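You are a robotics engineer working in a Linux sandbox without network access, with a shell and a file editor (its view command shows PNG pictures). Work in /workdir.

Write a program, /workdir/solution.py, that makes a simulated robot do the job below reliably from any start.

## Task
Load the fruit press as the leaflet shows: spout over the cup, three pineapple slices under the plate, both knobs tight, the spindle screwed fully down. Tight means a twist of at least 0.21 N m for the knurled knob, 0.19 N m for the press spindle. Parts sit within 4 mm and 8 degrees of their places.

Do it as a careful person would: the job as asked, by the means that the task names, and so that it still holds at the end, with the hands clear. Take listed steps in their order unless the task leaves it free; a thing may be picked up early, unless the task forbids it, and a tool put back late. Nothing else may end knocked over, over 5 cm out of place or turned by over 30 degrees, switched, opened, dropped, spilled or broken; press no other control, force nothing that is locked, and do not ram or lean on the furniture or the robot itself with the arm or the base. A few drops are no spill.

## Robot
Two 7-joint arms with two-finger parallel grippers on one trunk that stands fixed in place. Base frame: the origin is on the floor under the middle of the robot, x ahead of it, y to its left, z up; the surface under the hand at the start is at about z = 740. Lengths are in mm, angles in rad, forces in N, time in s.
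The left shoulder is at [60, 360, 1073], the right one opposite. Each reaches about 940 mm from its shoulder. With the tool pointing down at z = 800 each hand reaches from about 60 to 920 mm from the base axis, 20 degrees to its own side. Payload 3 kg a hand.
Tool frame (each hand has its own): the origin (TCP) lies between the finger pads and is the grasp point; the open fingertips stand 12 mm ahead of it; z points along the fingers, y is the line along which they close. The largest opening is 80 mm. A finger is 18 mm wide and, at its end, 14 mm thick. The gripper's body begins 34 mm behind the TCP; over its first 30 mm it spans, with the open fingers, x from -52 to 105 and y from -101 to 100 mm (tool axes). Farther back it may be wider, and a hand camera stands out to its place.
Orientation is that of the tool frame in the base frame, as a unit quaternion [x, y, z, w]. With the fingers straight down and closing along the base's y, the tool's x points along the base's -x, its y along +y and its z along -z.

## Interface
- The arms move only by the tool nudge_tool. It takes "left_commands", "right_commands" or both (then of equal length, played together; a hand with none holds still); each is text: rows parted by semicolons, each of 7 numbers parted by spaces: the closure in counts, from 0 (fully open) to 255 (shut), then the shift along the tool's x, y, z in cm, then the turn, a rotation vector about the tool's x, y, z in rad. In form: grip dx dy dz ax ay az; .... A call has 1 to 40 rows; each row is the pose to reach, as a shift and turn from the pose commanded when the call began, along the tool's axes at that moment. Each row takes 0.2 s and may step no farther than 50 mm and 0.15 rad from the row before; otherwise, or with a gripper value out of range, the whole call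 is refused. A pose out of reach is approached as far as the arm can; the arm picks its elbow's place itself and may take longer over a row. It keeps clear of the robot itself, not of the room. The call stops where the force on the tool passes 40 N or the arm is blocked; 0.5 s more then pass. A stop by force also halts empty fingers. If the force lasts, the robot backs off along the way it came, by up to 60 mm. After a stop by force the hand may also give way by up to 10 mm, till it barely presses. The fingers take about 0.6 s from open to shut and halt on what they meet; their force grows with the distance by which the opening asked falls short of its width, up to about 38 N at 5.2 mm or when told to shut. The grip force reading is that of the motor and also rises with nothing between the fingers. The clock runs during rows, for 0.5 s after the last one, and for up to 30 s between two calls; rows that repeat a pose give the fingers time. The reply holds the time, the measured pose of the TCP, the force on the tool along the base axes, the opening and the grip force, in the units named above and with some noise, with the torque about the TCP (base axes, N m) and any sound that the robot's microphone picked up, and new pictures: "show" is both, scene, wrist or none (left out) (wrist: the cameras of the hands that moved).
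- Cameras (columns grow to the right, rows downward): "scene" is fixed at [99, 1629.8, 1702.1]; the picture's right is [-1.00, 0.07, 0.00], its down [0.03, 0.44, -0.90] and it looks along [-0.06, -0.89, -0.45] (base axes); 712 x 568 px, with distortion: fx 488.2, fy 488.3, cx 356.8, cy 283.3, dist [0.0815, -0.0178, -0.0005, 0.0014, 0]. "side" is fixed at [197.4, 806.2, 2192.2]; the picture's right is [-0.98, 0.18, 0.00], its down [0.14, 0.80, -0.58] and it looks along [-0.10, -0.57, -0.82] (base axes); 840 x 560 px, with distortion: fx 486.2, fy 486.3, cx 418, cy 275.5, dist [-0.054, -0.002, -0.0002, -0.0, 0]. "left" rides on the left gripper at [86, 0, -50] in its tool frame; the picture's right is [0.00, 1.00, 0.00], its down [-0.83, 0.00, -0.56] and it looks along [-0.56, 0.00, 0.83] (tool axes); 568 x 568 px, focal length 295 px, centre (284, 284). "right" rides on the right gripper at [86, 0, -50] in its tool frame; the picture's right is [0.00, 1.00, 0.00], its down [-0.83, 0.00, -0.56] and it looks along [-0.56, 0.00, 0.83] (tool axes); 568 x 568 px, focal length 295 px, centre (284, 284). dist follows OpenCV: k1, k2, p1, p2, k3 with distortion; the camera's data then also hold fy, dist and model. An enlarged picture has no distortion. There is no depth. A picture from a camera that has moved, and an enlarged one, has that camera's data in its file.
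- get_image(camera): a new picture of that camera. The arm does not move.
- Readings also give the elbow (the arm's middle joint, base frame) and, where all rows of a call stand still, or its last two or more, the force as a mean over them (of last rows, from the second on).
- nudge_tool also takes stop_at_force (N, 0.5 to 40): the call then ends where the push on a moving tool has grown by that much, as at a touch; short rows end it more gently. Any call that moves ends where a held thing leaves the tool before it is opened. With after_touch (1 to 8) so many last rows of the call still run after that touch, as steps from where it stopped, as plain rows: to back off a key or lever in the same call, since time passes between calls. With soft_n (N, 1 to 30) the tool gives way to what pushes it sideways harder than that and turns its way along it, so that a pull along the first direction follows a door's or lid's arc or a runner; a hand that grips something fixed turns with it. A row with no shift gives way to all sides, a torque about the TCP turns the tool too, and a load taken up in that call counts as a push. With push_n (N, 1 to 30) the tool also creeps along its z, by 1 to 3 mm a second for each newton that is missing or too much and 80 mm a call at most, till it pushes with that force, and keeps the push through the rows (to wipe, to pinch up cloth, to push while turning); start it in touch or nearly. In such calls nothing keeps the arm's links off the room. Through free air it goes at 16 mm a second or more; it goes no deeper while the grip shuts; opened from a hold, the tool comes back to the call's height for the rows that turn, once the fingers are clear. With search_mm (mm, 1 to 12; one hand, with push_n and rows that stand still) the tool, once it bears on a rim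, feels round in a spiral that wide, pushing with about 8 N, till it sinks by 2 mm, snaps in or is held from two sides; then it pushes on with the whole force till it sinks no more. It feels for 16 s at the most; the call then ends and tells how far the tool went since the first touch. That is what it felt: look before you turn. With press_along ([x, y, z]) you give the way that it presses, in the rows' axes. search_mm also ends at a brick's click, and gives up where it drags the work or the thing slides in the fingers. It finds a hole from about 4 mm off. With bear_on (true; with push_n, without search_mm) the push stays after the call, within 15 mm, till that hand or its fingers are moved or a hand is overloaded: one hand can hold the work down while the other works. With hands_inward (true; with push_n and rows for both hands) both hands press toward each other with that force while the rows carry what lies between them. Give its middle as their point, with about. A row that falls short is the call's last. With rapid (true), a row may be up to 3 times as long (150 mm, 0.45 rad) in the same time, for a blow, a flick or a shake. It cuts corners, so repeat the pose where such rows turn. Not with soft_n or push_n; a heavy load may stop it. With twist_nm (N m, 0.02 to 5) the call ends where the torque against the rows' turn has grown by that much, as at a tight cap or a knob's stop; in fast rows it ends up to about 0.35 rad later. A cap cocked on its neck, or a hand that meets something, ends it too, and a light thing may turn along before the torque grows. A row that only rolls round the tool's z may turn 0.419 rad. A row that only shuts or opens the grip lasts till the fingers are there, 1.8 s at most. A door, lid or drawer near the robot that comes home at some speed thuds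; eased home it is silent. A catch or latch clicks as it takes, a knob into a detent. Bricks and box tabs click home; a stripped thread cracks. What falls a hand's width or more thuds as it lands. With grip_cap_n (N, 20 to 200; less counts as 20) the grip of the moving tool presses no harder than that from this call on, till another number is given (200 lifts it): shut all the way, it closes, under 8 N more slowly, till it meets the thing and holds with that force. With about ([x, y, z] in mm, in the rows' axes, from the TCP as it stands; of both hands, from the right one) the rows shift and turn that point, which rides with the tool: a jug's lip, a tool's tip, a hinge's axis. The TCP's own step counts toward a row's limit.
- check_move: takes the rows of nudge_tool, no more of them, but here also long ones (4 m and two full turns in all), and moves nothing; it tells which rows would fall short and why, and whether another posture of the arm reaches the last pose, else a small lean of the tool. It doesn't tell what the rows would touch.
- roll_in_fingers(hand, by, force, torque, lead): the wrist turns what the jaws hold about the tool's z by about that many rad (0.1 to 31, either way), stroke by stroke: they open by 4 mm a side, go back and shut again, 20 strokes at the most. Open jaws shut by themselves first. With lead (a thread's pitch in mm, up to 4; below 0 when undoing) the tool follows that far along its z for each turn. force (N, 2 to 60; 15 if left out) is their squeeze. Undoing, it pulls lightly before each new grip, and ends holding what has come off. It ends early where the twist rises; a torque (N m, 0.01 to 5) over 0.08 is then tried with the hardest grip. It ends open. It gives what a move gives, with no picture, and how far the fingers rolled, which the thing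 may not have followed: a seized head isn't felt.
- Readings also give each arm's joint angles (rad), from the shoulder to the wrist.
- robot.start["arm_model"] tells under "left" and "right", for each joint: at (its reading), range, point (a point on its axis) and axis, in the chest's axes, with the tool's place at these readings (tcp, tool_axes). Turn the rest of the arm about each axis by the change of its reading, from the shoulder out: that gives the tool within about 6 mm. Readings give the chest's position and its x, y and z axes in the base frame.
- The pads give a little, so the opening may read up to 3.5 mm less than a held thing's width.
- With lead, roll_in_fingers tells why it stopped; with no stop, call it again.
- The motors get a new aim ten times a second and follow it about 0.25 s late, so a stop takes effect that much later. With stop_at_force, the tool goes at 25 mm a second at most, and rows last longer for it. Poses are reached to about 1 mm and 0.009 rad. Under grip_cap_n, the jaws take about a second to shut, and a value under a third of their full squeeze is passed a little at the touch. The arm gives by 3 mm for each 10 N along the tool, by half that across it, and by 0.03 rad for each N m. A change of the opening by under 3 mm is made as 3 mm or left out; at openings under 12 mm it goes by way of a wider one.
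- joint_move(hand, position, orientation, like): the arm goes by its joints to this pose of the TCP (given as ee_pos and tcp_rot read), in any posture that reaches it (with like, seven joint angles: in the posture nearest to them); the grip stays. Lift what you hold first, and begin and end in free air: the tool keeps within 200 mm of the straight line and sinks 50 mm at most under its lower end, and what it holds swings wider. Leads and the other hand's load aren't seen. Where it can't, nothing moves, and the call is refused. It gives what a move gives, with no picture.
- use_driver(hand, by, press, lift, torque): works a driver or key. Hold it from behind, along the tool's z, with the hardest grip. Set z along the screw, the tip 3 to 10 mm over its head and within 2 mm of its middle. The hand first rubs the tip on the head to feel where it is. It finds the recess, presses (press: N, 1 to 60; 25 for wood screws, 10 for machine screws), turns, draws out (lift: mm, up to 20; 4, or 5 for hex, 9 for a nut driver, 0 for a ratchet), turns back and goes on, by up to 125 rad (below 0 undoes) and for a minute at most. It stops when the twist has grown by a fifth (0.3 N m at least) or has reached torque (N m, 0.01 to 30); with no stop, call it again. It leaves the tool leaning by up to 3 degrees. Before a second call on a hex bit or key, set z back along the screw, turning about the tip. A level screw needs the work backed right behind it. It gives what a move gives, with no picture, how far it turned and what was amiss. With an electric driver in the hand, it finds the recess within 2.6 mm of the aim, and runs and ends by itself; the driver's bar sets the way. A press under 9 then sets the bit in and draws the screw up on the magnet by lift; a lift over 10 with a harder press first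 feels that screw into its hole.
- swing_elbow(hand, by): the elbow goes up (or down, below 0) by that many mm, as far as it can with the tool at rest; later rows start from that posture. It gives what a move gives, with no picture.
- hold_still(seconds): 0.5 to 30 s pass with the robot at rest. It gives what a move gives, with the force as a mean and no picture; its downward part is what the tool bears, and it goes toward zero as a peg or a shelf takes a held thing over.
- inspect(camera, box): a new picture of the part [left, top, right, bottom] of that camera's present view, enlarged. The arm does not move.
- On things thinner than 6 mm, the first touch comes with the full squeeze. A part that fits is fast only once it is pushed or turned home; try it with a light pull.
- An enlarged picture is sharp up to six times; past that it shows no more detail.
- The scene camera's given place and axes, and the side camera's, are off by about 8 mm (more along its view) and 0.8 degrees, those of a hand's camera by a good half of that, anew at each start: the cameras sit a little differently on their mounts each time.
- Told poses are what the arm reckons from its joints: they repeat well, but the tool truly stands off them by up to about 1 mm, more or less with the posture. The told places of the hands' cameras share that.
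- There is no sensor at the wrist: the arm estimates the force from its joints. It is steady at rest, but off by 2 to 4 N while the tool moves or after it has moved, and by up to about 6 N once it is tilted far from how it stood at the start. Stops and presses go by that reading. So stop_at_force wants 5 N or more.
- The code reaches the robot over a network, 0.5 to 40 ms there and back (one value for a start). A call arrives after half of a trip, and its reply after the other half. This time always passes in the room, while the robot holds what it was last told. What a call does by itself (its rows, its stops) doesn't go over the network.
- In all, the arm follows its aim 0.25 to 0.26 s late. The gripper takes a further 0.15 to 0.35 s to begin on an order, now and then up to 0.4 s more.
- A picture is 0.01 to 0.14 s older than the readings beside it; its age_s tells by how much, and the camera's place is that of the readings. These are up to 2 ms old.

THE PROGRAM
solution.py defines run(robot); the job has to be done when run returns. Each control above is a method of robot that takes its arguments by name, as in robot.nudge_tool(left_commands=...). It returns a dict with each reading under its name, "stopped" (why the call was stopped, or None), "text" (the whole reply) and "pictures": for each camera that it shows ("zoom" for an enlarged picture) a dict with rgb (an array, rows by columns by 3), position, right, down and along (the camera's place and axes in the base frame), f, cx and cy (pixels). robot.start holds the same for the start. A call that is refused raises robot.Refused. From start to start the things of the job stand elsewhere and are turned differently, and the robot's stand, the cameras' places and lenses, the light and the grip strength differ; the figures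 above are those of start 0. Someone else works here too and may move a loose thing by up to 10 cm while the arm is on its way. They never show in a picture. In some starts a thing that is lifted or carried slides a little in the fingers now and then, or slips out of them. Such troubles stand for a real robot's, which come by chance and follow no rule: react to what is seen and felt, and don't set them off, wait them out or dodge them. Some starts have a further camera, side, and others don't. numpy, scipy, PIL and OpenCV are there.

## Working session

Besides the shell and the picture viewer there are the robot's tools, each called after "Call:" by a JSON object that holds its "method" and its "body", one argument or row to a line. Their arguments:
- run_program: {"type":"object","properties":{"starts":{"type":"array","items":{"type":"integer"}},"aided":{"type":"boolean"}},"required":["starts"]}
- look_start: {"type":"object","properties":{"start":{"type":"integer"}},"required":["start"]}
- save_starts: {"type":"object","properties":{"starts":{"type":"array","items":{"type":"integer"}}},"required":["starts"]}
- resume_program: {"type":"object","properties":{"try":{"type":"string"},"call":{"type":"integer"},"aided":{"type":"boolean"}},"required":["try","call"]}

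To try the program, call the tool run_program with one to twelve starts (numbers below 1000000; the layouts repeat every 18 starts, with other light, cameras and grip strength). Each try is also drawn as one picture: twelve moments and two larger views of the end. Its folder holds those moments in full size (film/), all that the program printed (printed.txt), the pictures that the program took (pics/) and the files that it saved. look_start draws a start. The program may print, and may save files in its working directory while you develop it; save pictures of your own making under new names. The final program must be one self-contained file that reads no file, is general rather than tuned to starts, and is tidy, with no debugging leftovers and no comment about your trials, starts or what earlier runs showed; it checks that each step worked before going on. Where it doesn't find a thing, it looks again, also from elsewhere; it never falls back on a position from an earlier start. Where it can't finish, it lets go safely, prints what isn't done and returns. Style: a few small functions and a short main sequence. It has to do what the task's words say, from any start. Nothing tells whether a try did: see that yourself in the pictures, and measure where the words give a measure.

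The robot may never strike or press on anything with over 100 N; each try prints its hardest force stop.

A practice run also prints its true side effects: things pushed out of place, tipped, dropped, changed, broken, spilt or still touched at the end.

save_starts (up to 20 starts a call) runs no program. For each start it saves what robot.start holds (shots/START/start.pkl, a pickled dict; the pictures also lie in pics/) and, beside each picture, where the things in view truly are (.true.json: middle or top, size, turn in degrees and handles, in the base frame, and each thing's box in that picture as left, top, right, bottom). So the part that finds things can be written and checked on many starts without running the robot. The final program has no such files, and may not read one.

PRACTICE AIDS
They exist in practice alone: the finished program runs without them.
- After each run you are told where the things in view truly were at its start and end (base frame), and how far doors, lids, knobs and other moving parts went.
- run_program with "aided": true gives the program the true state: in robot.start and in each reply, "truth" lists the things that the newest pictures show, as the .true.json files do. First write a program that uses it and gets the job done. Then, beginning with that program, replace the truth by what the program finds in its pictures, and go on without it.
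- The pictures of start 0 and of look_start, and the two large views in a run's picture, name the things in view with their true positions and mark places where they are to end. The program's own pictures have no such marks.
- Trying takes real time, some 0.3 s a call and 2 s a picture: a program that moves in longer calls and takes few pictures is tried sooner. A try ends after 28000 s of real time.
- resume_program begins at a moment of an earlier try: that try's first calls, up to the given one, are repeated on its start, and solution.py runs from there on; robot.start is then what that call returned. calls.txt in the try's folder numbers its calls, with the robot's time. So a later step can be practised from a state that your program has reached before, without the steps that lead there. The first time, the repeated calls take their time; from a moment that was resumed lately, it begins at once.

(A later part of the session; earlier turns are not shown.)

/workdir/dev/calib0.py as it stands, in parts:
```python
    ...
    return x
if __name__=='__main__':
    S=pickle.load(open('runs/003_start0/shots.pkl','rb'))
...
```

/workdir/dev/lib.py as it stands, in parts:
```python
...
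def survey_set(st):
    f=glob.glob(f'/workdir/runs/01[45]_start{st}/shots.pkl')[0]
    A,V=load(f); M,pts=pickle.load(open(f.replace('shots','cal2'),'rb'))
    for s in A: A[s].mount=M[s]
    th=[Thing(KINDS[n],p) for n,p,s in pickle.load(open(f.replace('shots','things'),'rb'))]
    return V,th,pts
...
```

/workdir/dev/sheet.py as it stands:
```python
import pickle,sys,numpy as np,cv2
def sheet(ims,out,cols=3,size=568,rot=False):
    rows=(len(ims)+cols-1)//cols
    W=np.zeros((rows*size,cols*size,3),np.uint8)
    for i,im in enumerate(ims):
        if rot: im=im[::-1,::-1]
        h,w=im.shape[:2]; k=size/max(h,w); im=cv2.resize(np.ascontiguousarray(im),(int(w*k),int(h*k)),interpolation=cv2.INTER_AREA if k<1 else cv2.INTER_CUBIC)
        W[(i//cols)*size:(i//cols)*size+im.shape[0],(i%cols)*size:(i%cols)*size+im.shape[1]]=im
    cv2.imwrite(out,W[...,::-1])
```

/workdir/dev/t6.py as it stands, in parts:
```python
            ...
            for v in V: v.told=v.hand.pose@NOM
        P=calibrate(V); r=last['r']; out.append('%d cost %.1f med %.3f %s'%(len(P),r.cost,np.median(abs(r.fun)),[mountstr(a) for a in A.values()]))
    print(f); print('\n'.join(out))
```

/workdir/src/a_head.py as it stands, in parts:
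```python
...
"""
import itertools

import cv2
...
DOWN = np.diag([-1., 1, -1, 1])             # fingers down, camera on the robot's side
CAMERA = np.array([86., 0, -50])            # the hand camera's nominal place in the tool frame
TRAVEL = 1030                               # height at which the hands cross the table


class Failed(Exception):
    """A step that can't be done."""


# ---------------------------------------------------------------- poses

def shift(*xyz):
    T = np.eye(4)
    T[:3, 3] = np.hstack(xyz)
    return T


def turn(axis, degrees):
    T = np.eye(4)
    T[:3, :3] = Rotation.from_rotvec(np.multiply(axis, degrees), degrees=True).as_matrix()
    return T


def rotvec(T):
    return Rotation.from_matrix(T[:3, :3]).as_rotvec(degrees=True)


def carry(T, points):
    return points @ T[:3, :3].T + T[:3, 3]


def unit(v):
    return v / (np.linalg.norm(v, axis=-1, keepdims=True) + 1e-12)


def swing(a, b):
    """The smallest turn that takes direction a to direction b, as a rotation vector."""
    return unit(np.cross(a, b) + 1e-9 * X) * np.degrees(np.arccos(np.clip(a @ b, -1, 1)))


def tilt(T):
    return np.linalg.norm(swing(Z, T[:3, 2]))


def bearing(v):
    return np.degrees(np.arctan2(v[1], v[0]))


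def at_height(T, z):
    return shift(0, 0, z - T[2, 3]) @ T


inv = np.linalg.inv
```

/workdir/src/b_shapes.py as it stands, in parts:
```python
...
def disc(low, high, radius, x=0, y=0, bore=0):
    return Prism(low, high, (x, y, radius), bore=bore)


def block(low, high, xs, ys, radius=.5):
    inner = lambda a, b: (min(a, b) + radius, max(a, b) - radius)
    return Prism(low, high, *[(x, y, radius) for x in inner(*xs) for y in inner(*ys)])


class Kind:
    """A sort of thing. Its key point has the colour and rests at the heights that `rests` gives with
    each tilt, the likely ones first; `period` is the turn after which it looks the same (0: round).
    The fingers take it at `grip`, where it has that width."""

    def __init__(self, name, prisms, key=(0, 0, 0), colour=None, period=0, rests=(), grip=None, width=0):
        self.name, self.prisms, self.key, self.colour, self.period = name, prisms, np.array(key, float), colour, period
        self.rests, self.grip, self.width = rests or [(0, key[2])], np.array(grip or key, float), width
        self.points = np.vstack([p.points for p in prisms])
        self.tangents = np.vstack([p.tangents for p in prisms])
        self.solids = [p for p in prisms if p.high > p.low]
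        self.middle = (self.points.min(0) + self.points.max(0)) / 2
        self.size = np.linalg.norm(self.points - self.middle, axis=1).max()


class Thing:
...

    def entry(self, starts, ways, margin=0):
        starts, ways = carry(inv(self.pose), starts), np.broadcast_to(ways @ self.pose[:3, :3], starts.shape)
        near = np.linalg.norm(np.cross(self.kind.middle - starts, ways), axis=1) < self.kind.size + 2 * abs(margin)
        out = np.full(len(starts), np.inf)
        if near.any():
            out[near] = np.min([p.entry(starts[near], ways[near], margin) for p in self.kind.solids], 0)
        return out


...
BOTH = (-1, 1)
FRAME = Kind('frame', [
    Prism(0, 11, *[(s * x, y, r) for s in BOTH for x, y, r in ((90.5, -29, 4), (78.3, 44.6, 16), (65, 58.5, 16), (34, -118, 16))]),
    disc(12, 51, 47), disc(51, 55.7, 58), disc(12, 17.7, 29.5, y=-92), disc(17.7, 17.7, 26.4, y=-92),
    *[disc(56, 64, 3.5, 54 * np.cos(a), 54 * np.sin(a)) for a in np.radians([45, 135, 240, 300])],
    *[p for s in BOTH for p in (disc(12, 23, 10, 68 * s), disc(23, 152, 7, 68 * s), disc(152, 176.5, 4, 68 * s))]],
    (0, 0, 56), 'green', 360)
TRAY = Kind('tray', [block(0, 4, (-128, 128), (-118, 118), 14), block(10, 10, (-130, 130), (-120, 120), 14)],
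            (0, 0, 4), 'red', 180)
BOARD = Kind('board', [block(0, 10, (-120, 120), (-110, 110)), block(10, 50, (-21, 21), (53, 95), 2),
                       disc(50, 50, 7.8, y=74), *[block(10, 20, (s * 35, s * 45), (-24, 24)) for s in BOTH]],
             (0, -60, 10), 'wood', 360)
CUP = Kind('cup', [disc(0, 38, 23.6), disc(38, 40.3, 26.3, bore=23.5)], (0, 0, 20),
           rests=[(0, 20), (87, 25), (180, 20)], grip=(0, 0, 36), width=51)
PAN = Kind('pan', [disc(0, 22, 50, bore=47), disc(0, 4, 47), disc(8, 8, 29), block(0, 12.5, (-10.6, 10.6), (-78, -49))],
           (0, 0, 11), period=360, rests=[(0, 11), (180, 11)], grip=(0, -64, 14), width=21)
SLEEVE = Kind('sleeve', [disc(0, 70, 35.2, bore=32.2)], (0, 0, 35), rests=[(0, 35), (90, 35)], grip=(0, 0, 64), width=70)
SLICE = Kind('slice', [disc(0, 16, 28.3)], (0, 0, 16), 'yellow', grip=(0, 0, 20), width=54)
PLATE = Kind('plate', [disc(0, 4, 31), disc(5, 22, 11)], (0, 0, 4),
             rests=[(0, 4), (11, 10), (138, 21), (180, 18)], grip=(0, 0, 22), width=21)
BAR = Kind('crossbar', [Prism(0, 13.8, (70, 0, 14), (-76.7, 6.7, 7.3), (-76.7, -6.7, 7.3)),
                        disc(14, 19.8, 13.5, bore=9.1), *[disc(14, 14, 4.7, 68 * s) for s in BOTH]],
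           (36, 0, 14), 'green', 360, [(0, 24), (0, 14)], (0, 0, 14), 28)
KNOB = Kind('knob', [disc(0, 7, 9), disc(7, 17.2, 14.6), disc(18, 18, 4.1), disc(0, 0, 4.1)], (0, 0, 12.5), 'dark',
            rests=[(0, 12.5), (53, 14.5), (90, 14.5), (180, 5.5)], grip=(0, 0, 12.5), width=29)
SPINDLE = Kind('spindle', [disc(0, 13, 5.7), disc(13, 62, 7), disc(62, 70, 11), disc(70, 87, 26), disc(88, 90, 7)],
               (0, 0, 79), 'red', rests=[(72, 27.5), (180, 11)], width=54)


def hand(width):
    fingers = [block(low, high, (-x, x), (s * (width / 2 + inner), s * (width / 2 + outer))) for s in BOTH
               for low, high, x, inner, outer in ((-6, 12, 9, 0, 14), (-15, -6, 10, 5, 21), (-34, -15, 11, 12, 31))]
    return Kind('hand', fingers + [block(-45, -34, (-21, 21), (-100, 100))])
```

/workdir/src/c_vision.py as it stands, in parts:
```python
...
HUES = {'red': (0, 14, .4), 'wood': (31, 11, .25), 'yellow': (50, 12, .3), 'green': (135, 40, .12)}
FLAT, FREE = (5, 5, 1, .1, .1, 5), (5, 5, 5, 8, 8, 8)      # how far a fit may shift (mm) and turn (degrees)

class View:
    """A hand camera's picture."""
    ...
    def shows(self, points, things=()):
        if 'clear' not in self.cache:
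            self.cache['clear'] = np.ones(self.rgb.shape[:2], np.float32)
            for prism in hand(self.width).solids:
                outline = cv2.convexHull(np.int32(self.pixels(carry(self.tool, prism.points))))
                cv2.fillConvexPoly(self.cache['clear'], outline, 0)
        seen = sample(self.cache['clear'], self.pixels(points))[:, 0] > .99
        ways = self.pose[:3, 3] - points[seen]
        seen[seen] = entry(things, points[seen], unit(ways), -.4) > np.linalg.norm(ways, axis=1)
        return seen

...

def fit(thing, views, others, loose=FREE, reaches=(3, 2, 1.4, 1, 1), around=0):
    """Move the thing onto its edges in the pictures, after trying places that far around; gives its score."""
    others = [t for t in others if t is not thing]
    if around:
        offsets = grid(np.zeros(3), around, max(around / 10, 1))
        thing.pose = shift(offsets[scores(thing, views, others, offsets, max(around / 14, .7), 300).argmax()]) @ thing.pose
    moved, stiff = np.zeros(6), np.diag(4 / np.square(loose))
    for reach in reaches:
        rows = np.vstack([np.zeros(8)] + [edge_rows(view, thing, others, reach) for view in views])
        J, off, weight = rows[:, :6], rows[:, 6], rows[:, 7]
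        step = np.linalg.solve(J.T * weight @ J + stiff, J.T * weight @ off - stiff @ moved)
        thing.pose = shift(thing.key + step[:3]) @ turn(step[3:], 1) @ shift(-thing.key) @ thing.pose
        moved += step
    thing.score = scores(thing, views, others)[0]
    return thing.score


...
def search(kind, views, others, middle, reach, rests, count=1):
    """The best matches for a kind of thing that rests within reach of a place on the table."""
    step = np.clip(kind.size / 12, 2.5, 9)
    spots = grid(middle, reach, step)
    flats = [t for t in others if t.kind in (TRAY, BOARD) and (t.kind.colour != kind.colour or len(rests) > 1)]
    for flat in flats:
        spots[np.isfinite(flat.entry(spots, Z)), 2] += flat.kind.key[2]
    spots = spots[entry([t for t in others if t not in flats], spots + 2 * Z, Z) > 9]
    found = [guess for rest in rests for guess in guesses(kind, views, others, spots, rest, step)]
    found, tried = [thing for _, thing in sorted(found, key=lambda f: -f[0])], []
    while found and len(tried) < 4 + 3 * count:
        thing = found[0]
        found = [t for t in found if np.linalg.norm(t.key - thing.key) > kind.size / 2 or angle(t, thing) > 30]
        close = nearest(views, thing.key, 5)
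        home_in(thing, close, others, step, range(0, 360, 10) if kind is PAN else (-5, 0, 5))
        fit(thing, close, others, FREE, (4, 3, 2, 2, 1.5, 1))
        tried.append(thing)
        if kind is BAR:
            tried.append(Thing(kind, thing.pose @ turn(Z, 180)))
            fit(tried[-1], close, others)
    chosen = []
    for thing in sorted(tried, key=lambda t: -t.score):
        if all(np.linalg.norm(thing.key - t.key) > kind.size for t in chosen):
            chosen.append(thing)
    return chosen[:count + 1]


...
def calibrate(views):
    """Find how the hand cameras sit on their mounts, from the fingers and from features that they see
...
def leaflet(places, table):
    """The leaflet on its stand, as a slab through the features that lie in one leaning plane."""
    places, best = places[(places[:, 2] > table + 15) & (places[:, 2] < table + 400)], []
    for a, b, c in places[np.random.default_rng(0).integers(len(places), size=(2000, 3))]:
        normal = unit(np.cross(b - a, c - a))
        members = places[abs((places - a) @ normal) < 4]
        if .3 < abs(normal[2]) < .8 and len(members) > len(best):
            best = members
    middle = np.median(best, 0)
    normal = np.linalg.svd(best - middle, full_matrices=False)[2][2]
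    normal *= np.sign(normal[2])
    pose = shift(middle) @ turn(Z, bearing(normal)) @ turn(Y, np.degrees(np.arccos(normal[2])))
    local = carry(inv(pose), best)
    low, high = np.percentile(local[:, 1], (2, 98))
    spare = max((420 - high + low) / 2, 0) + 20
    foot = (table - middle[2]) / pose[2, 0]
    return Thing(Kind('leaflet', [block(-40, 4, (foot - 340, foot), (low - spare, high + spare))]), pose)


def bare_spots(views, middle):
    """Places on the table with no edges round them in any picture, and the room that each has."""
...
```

```bash
cd /workdir && python3 - <<'E'
import re
def sub(path, a, b):
    s=open(path).read(); assert s.count(a)==1,(path,a,s.count(a)); open(path,'w').write(s.replace(a,b))
sub('src/a_head.py','import itertools\n','import functools\nimport itertools\n')
sub('src/a_head.py','''TRAVEL = 1030                               # height at which the hands cross the table
''','')
sub('src/a_head.py','''    """A step that can't be done."""
''','''    """A step that can't be done."""


class Retry(Exception):
    """A step that went wrong and is worth another try."""
''')
sub('src/a_head.py','''inv = np.linalg.inv''','''def level(T, point=np.zeros(3)):
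    """The pose set upright by a turn about a point of its own."""
    pivot = carry(T, point)
    return shift(pivot) @ turn(swing(T[:3, 2], Z), 1) @ shift(-pivot) @ T


inv, norm = np.linalg.inv, np.linalg.norm''')
for f in ('a_head','b_shapes','c_vision','d_arm'):
    s=open(f'src/{f}.py').read().replace('np.linalg.norm(','norm('); open(f'src/{f}.py','w').write(s)
sub('src/b_shapes.py','''    The fingers take it at `grip`, where it has that width."""

    def __init__(self, name, prisms, key=(0, 0, 0), colour=None, period=0, rests=(), grip=None, width=0):''','''    The fingers take it at `grip`, where it has that width. It counts as seen from the score `least` on."""

    def __init__(self, name, prisms, key=(0, 0, 0), colour=None, period=0, rests=(), grip=None, width=0, least=.5):''')
sub('src/b_shapes.py','''        self.points = np.vstack([p.points for p in prisms])
''','''        self.least = least
        self.points = np.vstack([p.points for p in prisms])
''')
sub('src/b_shapes.py',"(0, 0, 56), 'green', 360)","(0, 0, 56), 'green', 360, least=.4)")
sub('src/b_shapes.py',"(0, -60, 10), 'wood', 360)","(0, -60, 10), 'wood', 360, least=.35)")
sub('src/b_shapes.py',"grip=(0, 0, 12.5), width=29)","grip=(0, 0, 15), width=29, least=.45)")
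sub('src/b_shapes.py',"rests=[(72, 27.5), (180, 11)], width=54)","rests=[(72, 27.5), (180, 11)], width=54, least=.32)")
sub('src/b_shapes.py','''

def hand(width):''','''
BODY = Kind('gripper', [block(-60, -34, (-24, 24), (-101, 101)), block(-112, -60, (-32, 32), (-103, 103)),
                        block(-81, -45, (-52, -30), (-17, 17)), block(-82, -49, (75, 111), (-14, 14)),
                        block(-100, -68, (30, 80), (-8, 8)), block(-160, -118, (-35, 35), (-93, -40)), disc(-280, -112, 50)])
WRIST = Kind('wrist', [disc(-65, 65, 70)])


@functools.cache
def hand(width):''')
sub('src/c_vision.py','hand(self.width).solids','hand(round(self.width)).solids')
sub('src/c_vision.py','''def fit(thing, views, others, loose=FREE, reaches=(3, 2, 1.4, 1, 1), around=0):''','''def fit(thing, views, others, loose=FREE, reaches=(3, 2, 1.4, 1, 1), around=0, axes=np.eye(3)):''')
sub('src/c_vision.py','''    moved, stiff = np.zeros(6), np.diag(4 / np.square(loose))
''','''    axes = np.kron(np.eye(2), axes)
    moved, stiff = np.zeros(6), axes * 4 / np.square(loose) @ axes.T
''')
sub('src/c_vision.py','''FLAT, FREE = (5, 5, 1, .1, .1, 5), (5, 5, 5, 8, 8, 8)      # how far a fit may shift (mm) and turn (degrees)''','''FLAT, FREE = (5, 5, 5, .1, .1, 5), (5, 5, 5, 8, 8, 8)      # how far a fit may shift (mm) and turn (degrees)''')
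sub('src/c_vision.py','''    flats = [t for t in others if t.kind in (TRAY, BOARD) and (t.kind.colour != kind.colour or len(rests) > 1)]
    for flat in flats:
        spots[np.isfinite(flat.entry(spots, Z)), 2] += flat.kind.key[2]
    spots = spots[entry([t for t in others if t not in flats], spots + 2 * Z, Z) > 9]
''','''    flats = [t for t in others if t.kind in (TRAY, BOARD) or t.kind is FRAME and len(rests) > 1]
    flats = [t for t in flats if t.kind.colour != kind.colour or len(rests) > 1]
    for flat in flats:
        spots[flat.entry(spots, Z) < 1, 2] = middle[2] + flat.kind.solids[0].high
    spots = spots[entry([t for t in others if t not in flats], spots + 2 * Z, Z) > 9]
''')
sub('src/c_vision.py','''    chosen = []
    for thing in sorted(tried, key=lambda t: -t.score):
        if all(norm(thing.key - t.key) > kind.size for t in chosen):
            chosen.append(thing)
    return chosen[:count + 1]
''','''    chosen = []
    for thing in sorted(tried, key=lambda t: -t.score):
        if all(norm(thing.key - t.key) > kind.size for t in chosen + others if t.kind is kind):
            chosen.append(thing)
    return chosen[:count]
''')
sub('src/c_vision.py','''    places, best = places[(places[:, 2] > table + 15) & (places[:, 2] < table + 400)], []
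    for a, b, c in places[np.random.default_rng(0).integers(len(places), size=(2000, 3))]:''','''    places, best = places[(places[:, 2] > table + 15) & (places[:, 2] < table + 400)], []
    for a, b, c in np.random.default_rng(0).choice(places, (2000 * (len(places) > 0), 3)):''')
sub('src/c_vision.py','''    middle = np.median(best, 0)
''','''    if len(best) < 40:
        return []
    middle = np.median(best, 0)
''')
sub('src/c_vision.py','''    return Thing(Kind('leaflet', [block(-40, 4, (foot - 340, foot), (low - spare, high + spare))]), pose)''','''    return [Thing(Kind('leaflet', [block(-40, 4, (foot - 340, foot), (low - spare, high + spare))]), pose)]''')
E
cat > src/d_arm.py <<'E'


# ---------------------------------------------------------------- arms

class Arm:
    def __init__(self, robot, side):
        self.robot, self.side, self.sign = robot, side, 1 if side == 'left' else -1
        self.shoulder = np.add(robot.start['chest position'], robot.start['arm_model'][side]['point'][0])
        self.park = shift(400, 450 * self.sign, 1080) @ DOWN
        self.mount, self.grip = np.eye(4), 0
        self.load = self.hold = None            # the thing in the fingers, and the tool's pose in its frame
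        self.read(robot.start)

    def read(self, reply, goal=None):
        """Note the readings, and the commanded pose from which the next rows count."""
        self.pose = shift(reply[self.side + '_ee_pos'])
        self.pose[:3, :3] = Rotation.from_quat(reply[self.side + '_tcp_rot']).as_matrix()
        self.width, self.aim = reply[self.side + '_width'], self.pose
        if goal is not None and not reply['stopped']:
            miss = inv(goal) @ self.pose
            if norm(miss[:3, 3]) < 2.5 and norm(rotvec(miss)) < 1.5:
                self.aim = goal @ shift(miss[:3, 3] / 4) @ turn(rotvec(miss), 1 / 4)
        if self.load:
            self.load.pose = self.pose @ inv(self.hold)
        return reply['stopped']

    def wrist(self, T):
        """Roughly where the wrist joint stands with the tool at T (one pose or many)."""
        along = T[..., :3, 2]
        behind = T[..., :3, 3] - 207 * along
        return behind + 88 * unit(np.cross(along, np.cross(self.shoulder - behind, along)))

    def strain(self, T):
        """How awkward the poses are for this arm; infinite where they are out of its range."""
        out, z, x = T[..., :3, 3] - self.shoulder, T[..., :3, 2], T[..., :3, 0]
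        flat = x[..., :2] - z[..., :2] * x[..., 2:] / (z[..., 2:] - 1)
        heading = np.degrees(np.arctan2(-flat[..., 1], -flat[..., 0]) - np.arctan2(out[..., 1], out[..., 0]))
        heading = abs((heading + 45 * self.sign + 180) % 360 - 180)
        lean, span = np.degrees(np.arccos(-z[..., 2].clip(-1, 1))), norm(self.wrist(T) - self.shoulder, axis=-1)
        cost = (heading / 90) ** 2 + (lean / 20) ** 2 + ((span - span.clip(330, 580)) / 50) ** 2
        return np.where((heading < 158) & (lean < 80) & (span < 712), cost, np.inf)

    def angles(self, T):
        """Position, lean and heading, the heading counted within the wrist's range."""
        lean = swing(-Z, T[:3, 2])
        middle = bearing(T[:3, 3] - self.shoulder) - 45 * self.sign
        heading = bearing((turn(lean, -1) @ T @ DOWN)[:3, 0])
        return np.r_[T[:3, 3], lean, (heading - middle + 180) % 360 - 180 + middle]

    def path(self, poses, step, degrees):
        out = []
        for a, b in itertools.pairwise([self.angles(T) for T in [self.aim, *poses]]):
            turned = norm((b - a)[3:6]) + abs(b - a)[6]
            n = int(max(norm((b - a)[:3]) / step, turned / degrees)) + 1
            out += [shift(v[:3]) @ turn(v[3:6], 1) @ turn(Z, v[6]) @ DOWN for v in np.linspace(a, b, n + 1)[1:]]
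        return out

    def rows(self, poses):
        rows, last = [], np.zeros(3)
        for T in poses:
            D = inv(self.aim) @ T
            w = np.radians(rotvec(D))
            last = min(w, w - 2 * np.pi * unit(w), key=lambda v: norm(v - last))
            rows.append('%d %.3f %.3f %.3f %.5f %.5f %.5f' % (self.grip, *D[:3, 3] / 10, *last))
        return {self.side + '_commands': ';'.join(rows)}

    def reaches(self, *poses):
        try:
            return 'every row is in reach' in self.robot.check_move(**self.rows(self.path(poses, 400, 60)))['text']
        except self.robot.Refused:
            return False

    def move(self, *poses, step=45, **options):
        """Go through the poses; tells why the arm stopped early, if it did."""
        path = self.path(poses, step, 8) + [poses[-1]]
        for i in range(0, len(path), 40):
            part = path[i:i + 40]
            stopped = self.read(self.robot.nudge_tool(**self.rows(part), **options), part[-1])
            if stopped:
                log('   stop', self.side, stopped, self.pose[:3, 3], 'of', part[-1][:3, 3], 'w', self.width)  # dev
                return stopped

    def go(self, *poses, **options):
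        stopped = self.move(*poses, **options)
        if stopped:
            raise Retry(stopped)

    def lift(self, by):
        self.go(shift(0, 0, by) @ self.aim, step=10)

    def lower(self, T, step):
        """Feel the way straight down to T; tells by how much the hand stopped short."""
        for force in (6, 10):
            if not self.move(T, step=step, stop_at_force=force) or self.pose[2, 3] < T[2, 3] + 2.5 or self.lost():
                break
        return self.pose[2, 3] - T[2, 3]

    def lost(self):
        return self.load and abs(self.width - self.load.kind.width) > 5

    def open_to(self, width, **options):
        self.grip = round(255 * (1 - min(width, 80) / 80))
        self.read(self.robot.nudge_tool(**self.rows([self.aim]), **options), self.aim)

    def look(self):
        view = View(self, self.robot.get_image(camera=self.side)['pictures'][self.side])
        keep(view)  # dev
        return view
E
cat > src/e_job.py <<'E'


# ---------------------------------------------------------------- the bench

# Lookout poses of the left hand (x, y, z, heading, lean); the right hand's are their mirror images.
LOOKOUTS = [(500, 400, 1060, 0, 20), (620, 420, 1020, -75, 5), (640, 300, 1020, 70, 25), (600, 200, 1040, 20, 38),
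            (470, 120, 1000, -10, -12), (660, 60, 1010, -100, 22), (560, 40, 1000, 25, 10)]
MIDDLE, EXTENT = np.array([610., -50, 0]), (280, 650)       # the part of the table that they overlook
STOCK = [(TRAY, 1), (BOARD, 1), (FRAME, 1), (BAR, 1), (SLICE, 3), (PAN, 1), (SLEEVE, 1), (CUP, 1),
         (SPINDLE, 1), (KNOB, 2), (PLATE, 1)]


class Bench:
    """What stands on the table, and how the hands look at it and keep clear of it."""

    def __init__(self, robot):
        self.robot, self.arms = robot, [Arm(robot, 'left'), Arm(robot, 'right')]
        self.things, self.table, self.spots = [], 740, None

    def all(self, kind):
        return [t for t in self.things if t.kind is kind]

    def besides(self, thing):
        return [t for t in self.things if t is not thing]

    def on_frame(self, thing):
        frame, = self.all(FRAME)
        return thing is not frame and thing.kind.width and np.isfinite(frame.entry(thing.key[None], -Z)[0])

    def rise(self, arm, T, width=80, spare=0):
        """How far the hand at T has to be raised to clear all things; with room to spare, its load too."""
        things = self.besides(arm.load)
        points = np.vstack([np.zeros(3)] + [carry(t.pose, t.kind.points) for t in things])
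        movers = [(hand(round(width)), T, 1.5), (BODY, T, 5), (WRIST, shift(arm.wrist(T)), 10)]
        if spare and arm.load:
            movers.append((arm.load.kind, T @ inv(arm.hold), 0))
        need = 0
        for kind, pose, margin in movers:
            own = carry(pose, kind.points)
            gap = min(entry(things, own + 1000 * Z, -Z, margin + spare).min(),
                      Thing(kind, pose).entry(points - 1000 * Z, Z, margin + spare).min())
            need = max(need, 1000 - gap, self.table + margin + spare - own[:, 2].min())
        return need

    def cleared(self, arm, T, width=80, spare=0):
        return shift(0, 0, self.rise(arm, T, width, spare)) @ T

    def make_way(self, arm):
        for other in self.arms:
            if other is not arm and norm((other.aim - other.park)[:3, 3]) > 30:
                self.cross(other, other.park)

    def reaches(self, arm, *poses):
        self.make_way(arm)
        return arm.reaches(*poses)

    def cross(self, arm, T):
        """Go up, across at a height that is free, and down to T."""
        height = max(arm.aim[2, 3], T[2, 3])
        height += max(self.rise(arm, at_height(P, height), arm.width, 14) for P in [arm.aim, *arm.path([T], 35, 15)])
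        corners = [at_height(P, height) for P in (arm.aim, T) if P[2, 3] < height - 1]
        arm.go(*[P for P in corners for _ in range(2)], T)

    def travel(self, arm, T):
        self.make_way(arm)
        self.cross(arm, T)

    def above(self, arm, T):
        """Come to stand straight over T, no lower than the hand is now."""
        self.travel(arm, at_height(T, arm.aim[2, 3]))
        if norm((arm.pose - T)[:2, 3]) > 1:
            arm.go(at_height(T, arm.aim[2, 3]))
        if norm((arm.pose - T)[:2, 3]) > 2.5:
            arm.go(shift(0, 0, 30) @ T, step=5, stop_at_force=8)

    def survey(self):
        views = []
        for arm in self.arms:
            arm.open_to(80)
            for x, y, z, heading, lean in LOOKOUTS:
                T = shift(x, y * arm.sign, z) @ turn(Z, heading * arm.sign) @ turn(Y, lean) @ DOWN
                if self.reaches(arm, T):
                    self.travel(arm, T)
                    views.append(arm.look())
        return views

    def take_stock(self):
        views = self.survey()
        places = calibrate(views)
        self.table = np.median(places[abs(places[:, 2] - self.table) < 8, 2])
        self.things = leaflet(places, self.table)
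        self.spots = bare_spots(views, MIDDLE - 50 * X + self.table * Z)
        for kind, count in STOCK:
            rests = kind.rests[:{KNOB: 4, PLATE: 2}.get(kind, 1)]
            found = search(kind, views, self.things, MIDDLE + self.table * Z, EXTENT, rests, count)
            found += [Thing(kind, shift(MIDDLE + self.table * Z)) for _ in range(count - len(found))]
            self.things += [t for t in found if kind not in (TRAY, BOARD) or t.score > kind.least]
            for thing in found:
                thing.settle()
                log(' stock', said(thing))  # dev
        self.locate(*self.all(FRAME))
        self.table = self.all(FRAME)[0].pose[2, 3]

    def views_of(self, thing, distance):
        """Pictures of the thing from two sides, by the hand that sees it best."""
        points, options = carry(thing.pose, thing.kind.points[::4]), []
        for heading, lean in itertools.product(range(0, 360, 30), (-15, 5, 25)):
            T = shift(thing.key) @ turn(Z, heading) @ turn(Y, lean) @ DOWN @ shift(0, 0, -distance)
            ways = unit(carry(T, CAMERA) - points)
            hidden = np.isfinite(entry(self.besides(thing), points, ways, -.4)).mean()
            options += [(arm.strain(T) / 2 + 8 * hidden, arm, T, unit(ways.mean(0))) for arm in self.arms]
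        views = []
        while options and len(views) < 2:
            options.sort(key=lambda option: option[0])
            cost, arm, T, way = options.pop(0)
            if np.isfinite(cost) and self.reaches(arm, T := self.cleared(arm, T, spare=16)):
                if arm.grip:
                    arm.open_to(80)
                self.travel(arm, T)
                views.append(arm.look())
                options = [(c + norm(rotvec(inv(T) @ P)) / 90, a, P, w) for c, a, P, w in options if a is arm and w @ way < .87]
        return views

    def track(self, thing, views, reach, *starts):
        """Follow the thing in the pictures, searching round its last place if it isn't plainly there."""
        kind, others = thing.kind, self.besides(thing)
        found = [Thing(kind, T) for T in (level(thing.pose, kind.key) if kind is FRAME else thing.pose, *starts)]
        doubtful = max(fit(t, views, others, around=5) for t in found) < kind.least + .12
        if doubtful or kind is KNOB and not self.on_frame(thing):
            middle = MIDDLE if reach is EXTENT else thing.key * [1, 1, 0]
            found += search(kind, views, others, middle + self.table * Z, reach if doubtful else 10, kind.rests)
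        best = max(found, key=lambda t: t.score)
        log('  track', said(best), 'moved', best.key - thing.key, 'scores', [round(t.score, 2) for t in found])  # dev
        thing.score = best.score
        if best.score < kind.least:
            return False
        if kind is FRAME:
            for rider in [t for t in self.things if self.on_frame(t) and all(t is not arm.load for arm in self.arms)]:
                rider.pose = level(best.pose, kind.key) @ inv(level(thing.pose, kind.key)) @ rider.pose
        thing.pose = best.pose
        return True

    def locate(self, thing, *starts):
        """Find the thing from close by; where it is missing, look from farther off, then over the whole table."""
        misses = 0
        for _ in range(8):
            views = self.survey() if misses == 2 else self.views_of(thing, (80 + thing.kind.size, 220)[misses])
            if self.on_frame(thing):
                self.track(*self.all(FRAME), views, 120)
            before = thing.key
            if self.track(thing, views, (120, 220, EXTENT)[misses], *starts):
                thing.settle()
                if not misses and norm(thing.key - before) < 20:
                    return
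                misses = 0
            elif (misses := misses + 1) > 2:
                break
        raise Failed("can't find the " + thing.kind.name)

    def sight(self, arm, T):
        """Two pictures from either side of T: seen thus, the camera's errors are alike at every grasp and seat."""
        sides = [T @ shift(0, 32 * side, 0) for side in BOTH]
        height = max(self.cleared(arm, P, arm.width, 16)[2, 3] for P in (T, *sides))
        views = []
        for P in sorted(sides, key=lambda P: norm((P - arm.aim)[:3, 3])):
            self.travel(arm, at_height(P, height))
            views.append(arm.look())
        return views


# ---------------------------------------------------------------- planning

def opening(kind):
    return min(kind.width + 16, 80)


def holds(kind, most):
    """The tool's poses on a thing, leaning by up to so many degrees."""
    ways = {PAN: (90, 270), BAR: (0, 180)}.get(kind, range(0, 360, 15))
    leans = [a for a in range(-70, 71, 10) if abs(a) <= most and (kind is not SPINDLE or a <= 0)]
    return np.array([shift(kind.grip) @ turn(Z, way) @ turn(Y, lean) @ DOWN for way in ways for lean in leans])


def plan(bench, thing, goals, most=70):
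    """The least awkward arm, hold and goal with which the thing can be taken and put down; None if there is none."""
    kind, carrier = thing.kind, [arm for arm in bench.arms if arm.load is thing]
    arms, grips, goals = carrier or bench.arms, carrier[0].hold[None] if carrier else holds(kind, most), np.array(goals)
    known = {}

    def checked(arm, T, width, slack):
        key = arm, width, *np.round(T.ravel(), 1)
        if key not in known:
            P = bench.cleared(arm, T, width)
            known[key] = P if P[2, 3] - T[2, 3] <= slack and bench.reaches(arm, shift(0, 0, 30) @ P, P) else None
        return known[key]

    costs = np.array([arm.strain(goals[:, None] @ grips) + (0 if carrier else arm.strain(thing.pose @ grips)) for arm in arms])
    costs += 4 * (1 + grips[:, 2, 2]) + (kind is PAN) * (grips[:, 1, 0] > 0)
    for index in np.argsort(costs, axis=None)[:(costs < 60).sum()]:
        a, g, h = np.unravel_index(index, costs.shape)
        grasp = arms[a].pose if carrier else checked(arms[a], thing.pose @ grips[h], opening(kind), 4)
        if grasp is not None:
            hold = inv(thing.pose) @ grasp
            load, arms[a].load = arms[a].load, thing
            end = checked(arms[a], goals[g] @ hold, kind.width + 7, 4 if kind is SLICE else 1.5)
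            arms[a].load = load
            if end is not None:
                log('  plan', arms[a].side, 'cost %.1f' % costs[a, g, h], 'pick', arms[a].angles(grasp), 'put', arms[a].angles(end), len(known))  # dev
                return arms[a], hold, goals[g]
    log('  no plan', len(known))  # dev


def plan_aside(bench, thing):
    """A plan to put the thing on a bare spot in easy reach of both hands, as nearly upright as can be."""
    kind, others = thing.kind, [t for t in bench.besides(thing) if t.kind.colour or t.kind.width]
    spots = bench.spots[bench.spots[:, 3] > min(kind.size + 25, bench.spots[:, 3].max() - 1)]
    points = np.vstack([carry(t.pose, t.kind.points[::5]) for t in others])
    room = np.minimum(spots[:, 3], norm(spots[:, None, :2] - points[:, :2], axis=2).min(1)).clip(0, kind.size + 90)
    spot = spots[(room - .15 * norm(spots[:, :2] - [480, -100], axis=1)).argmax()]
    for rest in sorted(lean for lean, _ in kind.rests):
        goals = []
        for heading, extra in itertools.product(range(0, 360, 15), (0, 20) if kind is KNOB else (0,)):
            T = turn(Z, heading) @ turn(Y, rest + extra) @ shift(-kind.middle)
            goals.append(shift(spot[:2], bench.table - carry(T, kind.points)[:, 2].min()) @ T)
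        if way := plan(bench, thing, goals):
            return way
    raise Failed('there is no way to take or put down the ' + kind.name)


# ---------------------------------------------------------------- handling

def reach_round(bench, arm, thing, hold):
    """Bring the open fingers down round the thing."""
    width, before = opening(thing.kind), thing.key
    views = bench.sight(arm, shift(0, 0, 55) @ thing.pose @ hold)
    seen = Thing(thing.kind, thing.pose)
    fit(seen, views, bench.besides(thing), FLAT, around=5)
    log('  sight', said(seen), 'moved', seen.key - before)  # dev
    if seen.score < thing.kind.least - .1 or norm(seen.key - before) > 5:
        raise Retry('it is not where it was')
    thing.pose = seen.pose if thing.kind.period else shift(seen.key - before) @ thing.pose
    grasp = bench.cleared(arm, thing.pose @ hold, width)
    arm.open_to(width)
    bench.above(arm, grasp)
    if arm.lower(grasp, 5) > 2.5 or norm((arm.pose - grasp)[:3, 3]) > 4:
        raise Retry('something is in the way')


def pick(bench, arm, thing, hold):
    reach_round(bench, arm, thing, hold)
    arm.open_to(0, grip_cap_n=20 if thing.kind is SLICE else 200)
    log('  grip', arm.width)  # dev
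    if abs(arm.width - thing.kind.width) > 4:
        raise Retry('the fingers missed it')
    place = carry(inv(arm.pose), carry(thing.pose, thing.kind.grip)) * [1, 0, 1]
    arm.load, arm.hold = thing, shift(thing.kind.grip) @ at_origin(hold) @ shift(-place)
    arm.lift(40)


def at_origin(T):
    return shift(-T[:3, 3]) @ T


def check_hold(bench, arm, view):
    """See whether the load has slid or swung in the fingers."""
    thing = arm.load
    if arm.lost():
        raise Retry('it slipped out')
    same = Thing(thing.kind, thing.pose)
    fit(same, [view], [], (.2,) * 6, (1, 1))
    found = [Thing(thing.kind, shift(0, 0, -drop) @ thing.pose) for drop in (0, 4, 8)]
    for t in found:
        fit(t, [view], [], (4, .5, 4, 1, 8, .5), (4, 3, 2, 1.4, 1, 1), axes=arm.pose[:3, :3])
    best = max(found, key=lambda t: t.score)
    log('  hold same %.2f best %.2f' % (same.score, best.score), 'tight', delta(arm, same, thing), 'loose', delta(arm, best, thing), 'w', arm.width)  # dev
    if best.score > same.score + .08:
        thing.pose, arm.hold = best.pose, inv(best.pose) @ arm.pose


def let_go(arm):
    thing, arm.load = arm.load, None
    arm.open_to(thing.kind.width + 7)
    arm.lift(45)


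def set_down(bench, arm, goal):
    bench.travel(arm, bench.cleared(arm, shift(0, 0, 30) @ goal @ arm.hold, arm.width, 16))
    check_hold(bench, arm, arm.look())
    arm.lower(bench.cleared(arm, goal @ arm.hold, arm.load.kind.width + 7), 2.5)
    let_go(arm)


def put(bench, arm, seat):
    """Lower the load into its seat, given in the frame's axes."""
    thing, (frame,), (sleeve,) = arm.load, bench.all(FRAME), bench.all(SLEEVE)
    for _ in range(3):
        views = bench.sight(arm, shift(0, 0, 35) @ level(frame.pose @ seat) @ arm.hold)
        check_hold(bench, arm, views[-1])
        if not bench.track(frame, views, 120):
            raise Retry('the press is not where it was')
        goal = level(frame.pose @ seat)
        if thing.kind in (SLICE, PLATE) and fit(sleeve, views, bench.things, FLAT) > SLEEVE.least:
            log('  guide', said(sleeve), sleeve.key[:2] - goal[:2, 3])  # dev
            goal[:2, 3] = sleeve.key[:2]
        T = bench.cleared(arm, goal @ arm.hold, thing.kind.width + 7)
        bench.above(arm, T)
        arm.lower(shift(0, 0, 30) @ T, 5)
        short = arm.lower(shift(0, 0, -1) @ T, 2) - 1
        if short > 2.5 and not arm.lost() and thing.kind is not SLICE:
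            down = (-arm.aim[2, :3]).round(4).tolist()
            reply = bench.robot.nudge_tool(**arm.rows([arm.aim] * 3), push_n=10, search_mm=3, press_along=down)
            arm.read(reply)
            log('  search', reply['text'][:400])  # dev
            short = arm.pose[2, 3] - T[2, 3]
        log('  put short %.1f' % short, 'off', (arm.pose - T)[:2, 3])  # dev
        if arm.lost():
            raise Retry('it slipped out')
        if short <= 2.5:
            return let_go(arm)
        arm.lift(45)
    raise Retry("it doesn't go in")


def recover(bench):
    """Bring the hands into a clear state: empty, open and raised."""
    for arm in bench.arms:
        if arm.load:
            arm.read(bench.robot.hold_still(seconds=1.5), arm.aim)
            if arm.lost():
                arm.load = None
        if arm.load:
            set_down(bench, arm, plan_aside(bench, arm.load)[2])
        elif arm.grip:
            arm.open_to(max(80 - arm.grip / 255 * 80, arm.width + 7))
            arm.lift(45)


def upright_holds(bench, point, width):
    """The arm and pose for working from straight above at that point."""
    poses = np.array([shift(point) @ turn(Z, way) @ DOWN for way in range(0, 360, 15)])
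    for cost, a, i in sorted((c, a, i) for a, arm in enumerate(bench.arms) for i, c in enumerate(arm.strain(poses))):
        arm = bench.arms[a]
        if np.isfinite(cost) and bench.rise(arm, poses[i], width) < 1 and bench.reaches(arm, poses[i]):
            return arm, poses[i]
    raise Failed('no hand reaches down on the press')


def nudge_slice(bench, thing, goal):
    """Drag a slice that lies askew in the sleeve to the middle, with the shut fingertips."""
    by = (goal - thing.pose)[:3, 3] * [1, 1, 0]
    arm, T = upright_holds(bench, goal[:3, 3] * [1, 1, 0] - by / 2 + (bench.table + 146) * Z, 0)
    bench.travel(arm, bench.cleared(arm, T, arm.width, 16))
    arm.open_to(0, grip_cap_n=20)
    arm.lower(at_height(T, thing.key[2] + 18), 5)
    arm.move(at_height(T, thing.key[2] + 9), step=1.5, stop_at_force=5)
    arm.move(shift(by) @ arm.pose, step=1)
    arm.lift(70)
    thing.pose = shift(by) @ thing.pose


def seated(bench, thing, seat, height=3):
    off = inv(level(bench.all(FRAME)[0].pose @ seat)) @ thing.pose
    miss = carry(off, thing.kind.key) - thing.kind.key
    turned = norm(rotvec(off)) if thing.kind.period else tilt(off)
    log('  seat', thing.kind.name, miss, '%.1f' % turned)  # dev
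    return norm(miss[:2]) < 2.8 and abs(miss[2]) < height and turned < (12 if thing.kind in (KNOB, SPINDLE) else 5)


def attempts(bench, name, step):
    """Repeat a step, clearing up after each mishap, till it tells that it is done."""
    tidy = True
    for _ in range(10):
        try:
            if not tidy:
                recover(bench)
            tidy = True
            if bench.all(FRAME)[0].score < FRAME.least:
                bench.locate(*bench.all(FRAME))
            if step():
                return
        except Retry as why:
            print('%s: %s; trying again' % (name, why))
            log('RETRY', name, why)  # dev
            tidy = False
    raise Failed('the %s is not in place' % name)


def install(bench, thing, seat):
    """Get the thing into its seat, by way of the table where it has to be turned over or change hands."""
    kind, (frame,) = thing.kind, bench.all(FRAME)
    release = at_height(seat, 122) if kind is SLICE else seat
    log('INSTALL', kind.name)  # dev

    def step():
        bench.locate(thing, *[level(frame.pose @ seat)] * bool(bench.on_frame(thing)))
        if seated(bench, thing, seat):
            return True
        if kind is SLICE and norm((thing.pose - frame.pose @ seat)[:3, 3]) < 12:
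            return nudge_slice(bench, thing, level(frame.pose @ seat))
        goals = [level(frame.pose @ release) @ turn(Z, a) for a in range(0, 1 if kind.period else 360, 15)]
        direct = plan(bench, thing, goals, {KNOB: 20, SPINDLE: 70}.get(kind, 40))
        arm, hold, goal = direct or plan_aside(bench, thing)
        local = inv(frame.pose) @ goal
        pick(bench, arm, thing, hold)
        if direct:
            put(bench, arm, local)
            thing.pose = level(frame.pose @ seat)
        else:
            set_down(bench, arm, goal)

    attempts(bench, kind.name, step)


def tighten(bench, thing, seat, lead):
    """Screw a part that stands on its thread down to its seat, till the twist rises."""
    kind, tight = thing.kind, []
    log('TIGHTEN', kind.name)  # dev

    def step():
        if tight:
            bench.locate(thing)
            if seated(bench, thing, seat):
                return True
        thing.pose = level(thing.pose, kind.key)
        arm, T = upright_holds(bench, carry(thing.pose, kind.grip) + 2 * Z, opening(kind))
        reach_round(bench, arm, thing, inv(thing.pose) @ T)
        arm.open_to(0, grip_cap_n=200)
        for torque, by in [(.3, 20)] * 5 + [(.42, 2)]:
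            if torque > .3 or not tight:
                before = arm.pose[2, 3]
                reply = bench.robot.roll_in_fingers(hand=arm.side, by=by, lead=lead, torque=torque)
                stopped = arm.read(reply)
                log('  roll', torque, stopped, reply.get('fingers rolled'), reply.get('strokes'), arm.pose[:3, 3], arm.width)  # dev
                thing.pose = shift(0, 0, arm.pose[2, 3] - before) @ thing.pose
                tight.extend([stopped] * ('torque' in (stopped or '')))
        arm.grip = round(255 * (1 - arm.width / 80))
        arm.lift(45)

    attempts(bench, kind.name, step)


def load_press(bench, todo):
    bench.take_stock()
    frame, = bench.all(FRAME)
    by_distance = lambda kind: sorted(bench.all(kind), key=lambda t: norm(t.key - frame.key))
    for kind, seat in (CUP, shift(0, -92, 12)), (PAN, shift(0, 0, 56)), (SLEEVE, shift(0, 0, 60)):
        install(bench, *bench.all(kind), seat)
        todo.pop(0)
    for layer, thing in enumerate(by_distance(SLICE)):
        install(bench, thing, shift(0, 0, 64 + 17 * layer))
    todo.pop(0)
    for kind, seat in (PLATE, shift(0, 0, 115)), (BAR, shift(0, 0, 152)):
        install(bench, *bench.all(kind), seat)
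        todo.pop(0)
    for side, thing in zip(BOTH, by_distance(KNOB)):
        install(bench, thing, shift(68 * side, 0, 173))
        tighten(bench, thing, shift(68 * side, 0, 166), 1.25)
    todo.pop(0)
    install(bench, *bench.all(SPINDLE), shift(0, 0, 150))
    tighten(bench, *bench.all(SPINDLE), shift(0, 0, 139), 2)
    todo.pop(0)


def run(robot):
    bench, todo = Bench(robot), ['cup', 'pan', 'sleeve', 'slices', 'plate', 'crossbar', 'knobs', 'spindle']
    dev_start(robot, bench)  # dev
    try:
        load_press(bench, todo)
    except (Failed, Retry, robot.Refused) as why:
        print('Stopped: %s. Not done: %s.' % (why, ', '.join(todo)))
        log('FAILED', why)  # dev
        recover(bench)
    bench.make_way(None)
    log('END')  # dev
E
cat > src/f_dev.py <<'E'


import pickle, time  # dev
DEV = {}  # dev
np.set_printoptions(precision=1, suppress=True, linewidth=200)  # dev
def dev_start(robot, bench):  # dev
    DEV.update(bench=bench, t=0, n=0, truth=[], t0=time.time())  # dev
    class Spy:  # dev
        def __getattr__(s, name):  # dev
            f = getattr(robot, name)  # dev
            if name in ('start', 'Refused'): return f  # dev
            def g(**k):  # dev
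                DEV['n'] += 1  # dev
                r = f(**k)  # dev
                DEV['t'] = r.get('time', DEV['t']); DEV['truth'] = r.get('truth') or DEV['truth']  # dev
                if r.get('stopped') or r.get('sound'): open('texts.txt', 'a').write('%d %s\n' % (DEV['n'], r['text']))  # dev
                return r  # dev
            return g  # dev
    bench.robot = Spy()  # dev
    for a in bench.arms: a.robot = bench.robot  # dev
def log(*a):  # dev
    print('%4d %4.0f' % (DEV.get('n', 0), DEV.get('t', 0)), *a, file=open('log.txt', 'a') if 'n' in DEV else None)  # dev
def said(t):  # dev
    s = '%s %.2f %s t%.1f' % (t.kind.name, t.score, t.key, tilt(t.pose))  # dev
    m = carry(t.pose, t.kind.middle)  # dev
    tr = [x for x in DEV.get('truth', []) if t.kind.name in x['name']]  # dev
    if tr:  # dev
        x = min(tr, key=lambda x: norm(m - x['centre']))  # dev
        s += ' [err %s t%d]' % (m - x['centre'], x['tilt'])  # dev
    return s  # dev
def delta(arm, a, b):  # dev
    R = arm.pose[:3, :3]  # dev
    return np.r_[(a.key - b.key) @ R, rotvec(a.pose @ inv(b.pose)) @ R]  # dev
def keep(v):  # dev
    b = DEV['bench']  # dev
    pickle.dump(dict(n=DEV['n'], side=v.arm.side, pose=v.tool, width=v.width, told=v.told, f=v.f, centre=v.centre, mount=v.arm.mount, table=b.table, truth=DEV['truth'],  # dev
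        load=b.things.index(v.arm.load) if v.arm.load else None, things=[(t.kind.name, t.pose) for t in b.things]), open('views.pkl', 'ab'))  # dev
E
python3 - <<'E'
def sub(path, a, b):
    s=open(path).read(); assert s.count(a)==1,(path,a,s.count(a)); open(path,'w').write(s.replace(a,b))
sub('/workdir/src/b_shapes.py','''    def entry(self, starts, ways, margin=0):
        starts, ways = carry''','''    def settle(self):
        """Take a slight tilt for noise; a round thing gets its x axis along its tilt."""
        if tilt(self.pose) < (7 if self.kind is KNOB else 3):
            self.pose = level(self.pose, self.kind.key)
        if not self.kind.period:
            self.pose = shift(self.pose[:3, 3]) @ turn(Z, bearing(self.pose[:3, 2])) @ turn(Y, tilt(self.pose))

    def entry(self, starts, ways, margin=0):
        starts, ways = carry''')
E
cat > build.sh <<'E'
#!/bin/sh
# build.sh [final]
cd /workdir
if [ "$1" = final ]; then cat src/[a-e]_*.py | grep -v '# dev$' > solution.py; else cat src/[a-f]_*.py > solution.py; fi
python3 -c "import solution" && wc -l solution.py
E
chmod +x build.sh; sed -i 's/\[a-e\]_/[a-f]_/' dev/lib.py; ./build.sh
```

```text
1137 solution.py
```

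```bash
cd /workdir && export OMP_NUM_THREADS=1; cat > dev/p1.py <<'E'
from lib import *
class R:
    class Refused(Exception): pass
    def __init__(s,st): s.start=pickle.load(open(f'shots/{st}/start.pkl','rb'))
def mk(st):
    V,th,pts=survey_set(st); b=Bench(R(st)); b.things=leaflet(pts,740)+th; b.spots=bare_spots(V,np.array([560,-50,740.]))
    b.reaches=lambda *a:True
    for t in th: t.settle()
    return b
if __name__=='__main__':
  log=lambda *a:OUT.append(' '.join(str(x) for x in a).replace('  plan ',''))
  np.set_printoptions(precision=0)
  for st in map(int,sys.argv[1:]):
    b=mk(st); frame,=b.all(FRAME); print('==',st,frame.key,round(bearing(frame.pose[:3,0])))
    seq=[(b.all(CUP)[0],shift(0,-92,12)),(b.all(PAN)[0],shift(0,0,56)),(b.all(SLEEVE)[0],shift(0,0,60))]+[(t,shift(0,0,64+17*i)) for i,t in enumerate(b.all(SLICE))]+[(b.all(PLATE)[0],shift(0,0,115)),(b.all(BAR)[0],shift(0,0,152))]+[(t,shift(68*s,0,173)) for s,t in zip(BOTH,b.all(KNOB))]+[(b.all(SPINDLE)[0],shift(0,0,150))]
    for thing,seat in seq:
        kind=thing.kind; release=at_height(seat,122) if kind is SLICE else seat; OUT=[]; t0=time.time(); tl=tilt(thing.pose)
        for k in range(4):
            goals=[level(frame.pose@release)@turn(Z,a) for a in range(0,1 if kind.period else 360,15)]
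            d=plan(b,thing,goals,{KNOB:20,SPINDLE:70}.get(kind,40))
            if d: break
            try: w=plan_aside(b,thing)
            except Failed as e: OUT.append(str(e)); break
            thing.pose=w[2]; 
            if kind is KNOB and tilt(thing.pose)<40: thing.pose=level(thing.pose,kind.key)
            thing.settle(); OUT.append('aside t%.0f'%tilt(thing.pose))
        thing.pose=level(frame.pose@seat)
        if len(OUT)>1 or float(OUT[0].split()[2])>6 or len(sys.argv)==2: print(kind.name,'t%.0f %.1fs'%(tl,time.time()-t0),' | '.join(OUT))
E
python3 dev/p1.py 0
```

```text
== 0 [673.  -6. 797.] 1
   0    0   plan left cost 4.3 pick [726. 306. 781.   0.   0.   0. -44.] put [675. -98. 789.   0.  -0.   0. -89.] 47Traceback (most recent call last):
  File "/workdir/dev/p1.py", line 28, in <module>
    if len(OUT)>1 or float(OUT[0].split()[2])>6 or len(sys.argv)==2: print(kind.name,'t%.0f %.1fs'%(tl,time.time()-t0),' | '.join(OUT))
                           ~~~^^^
IndexError: list index out of range
```

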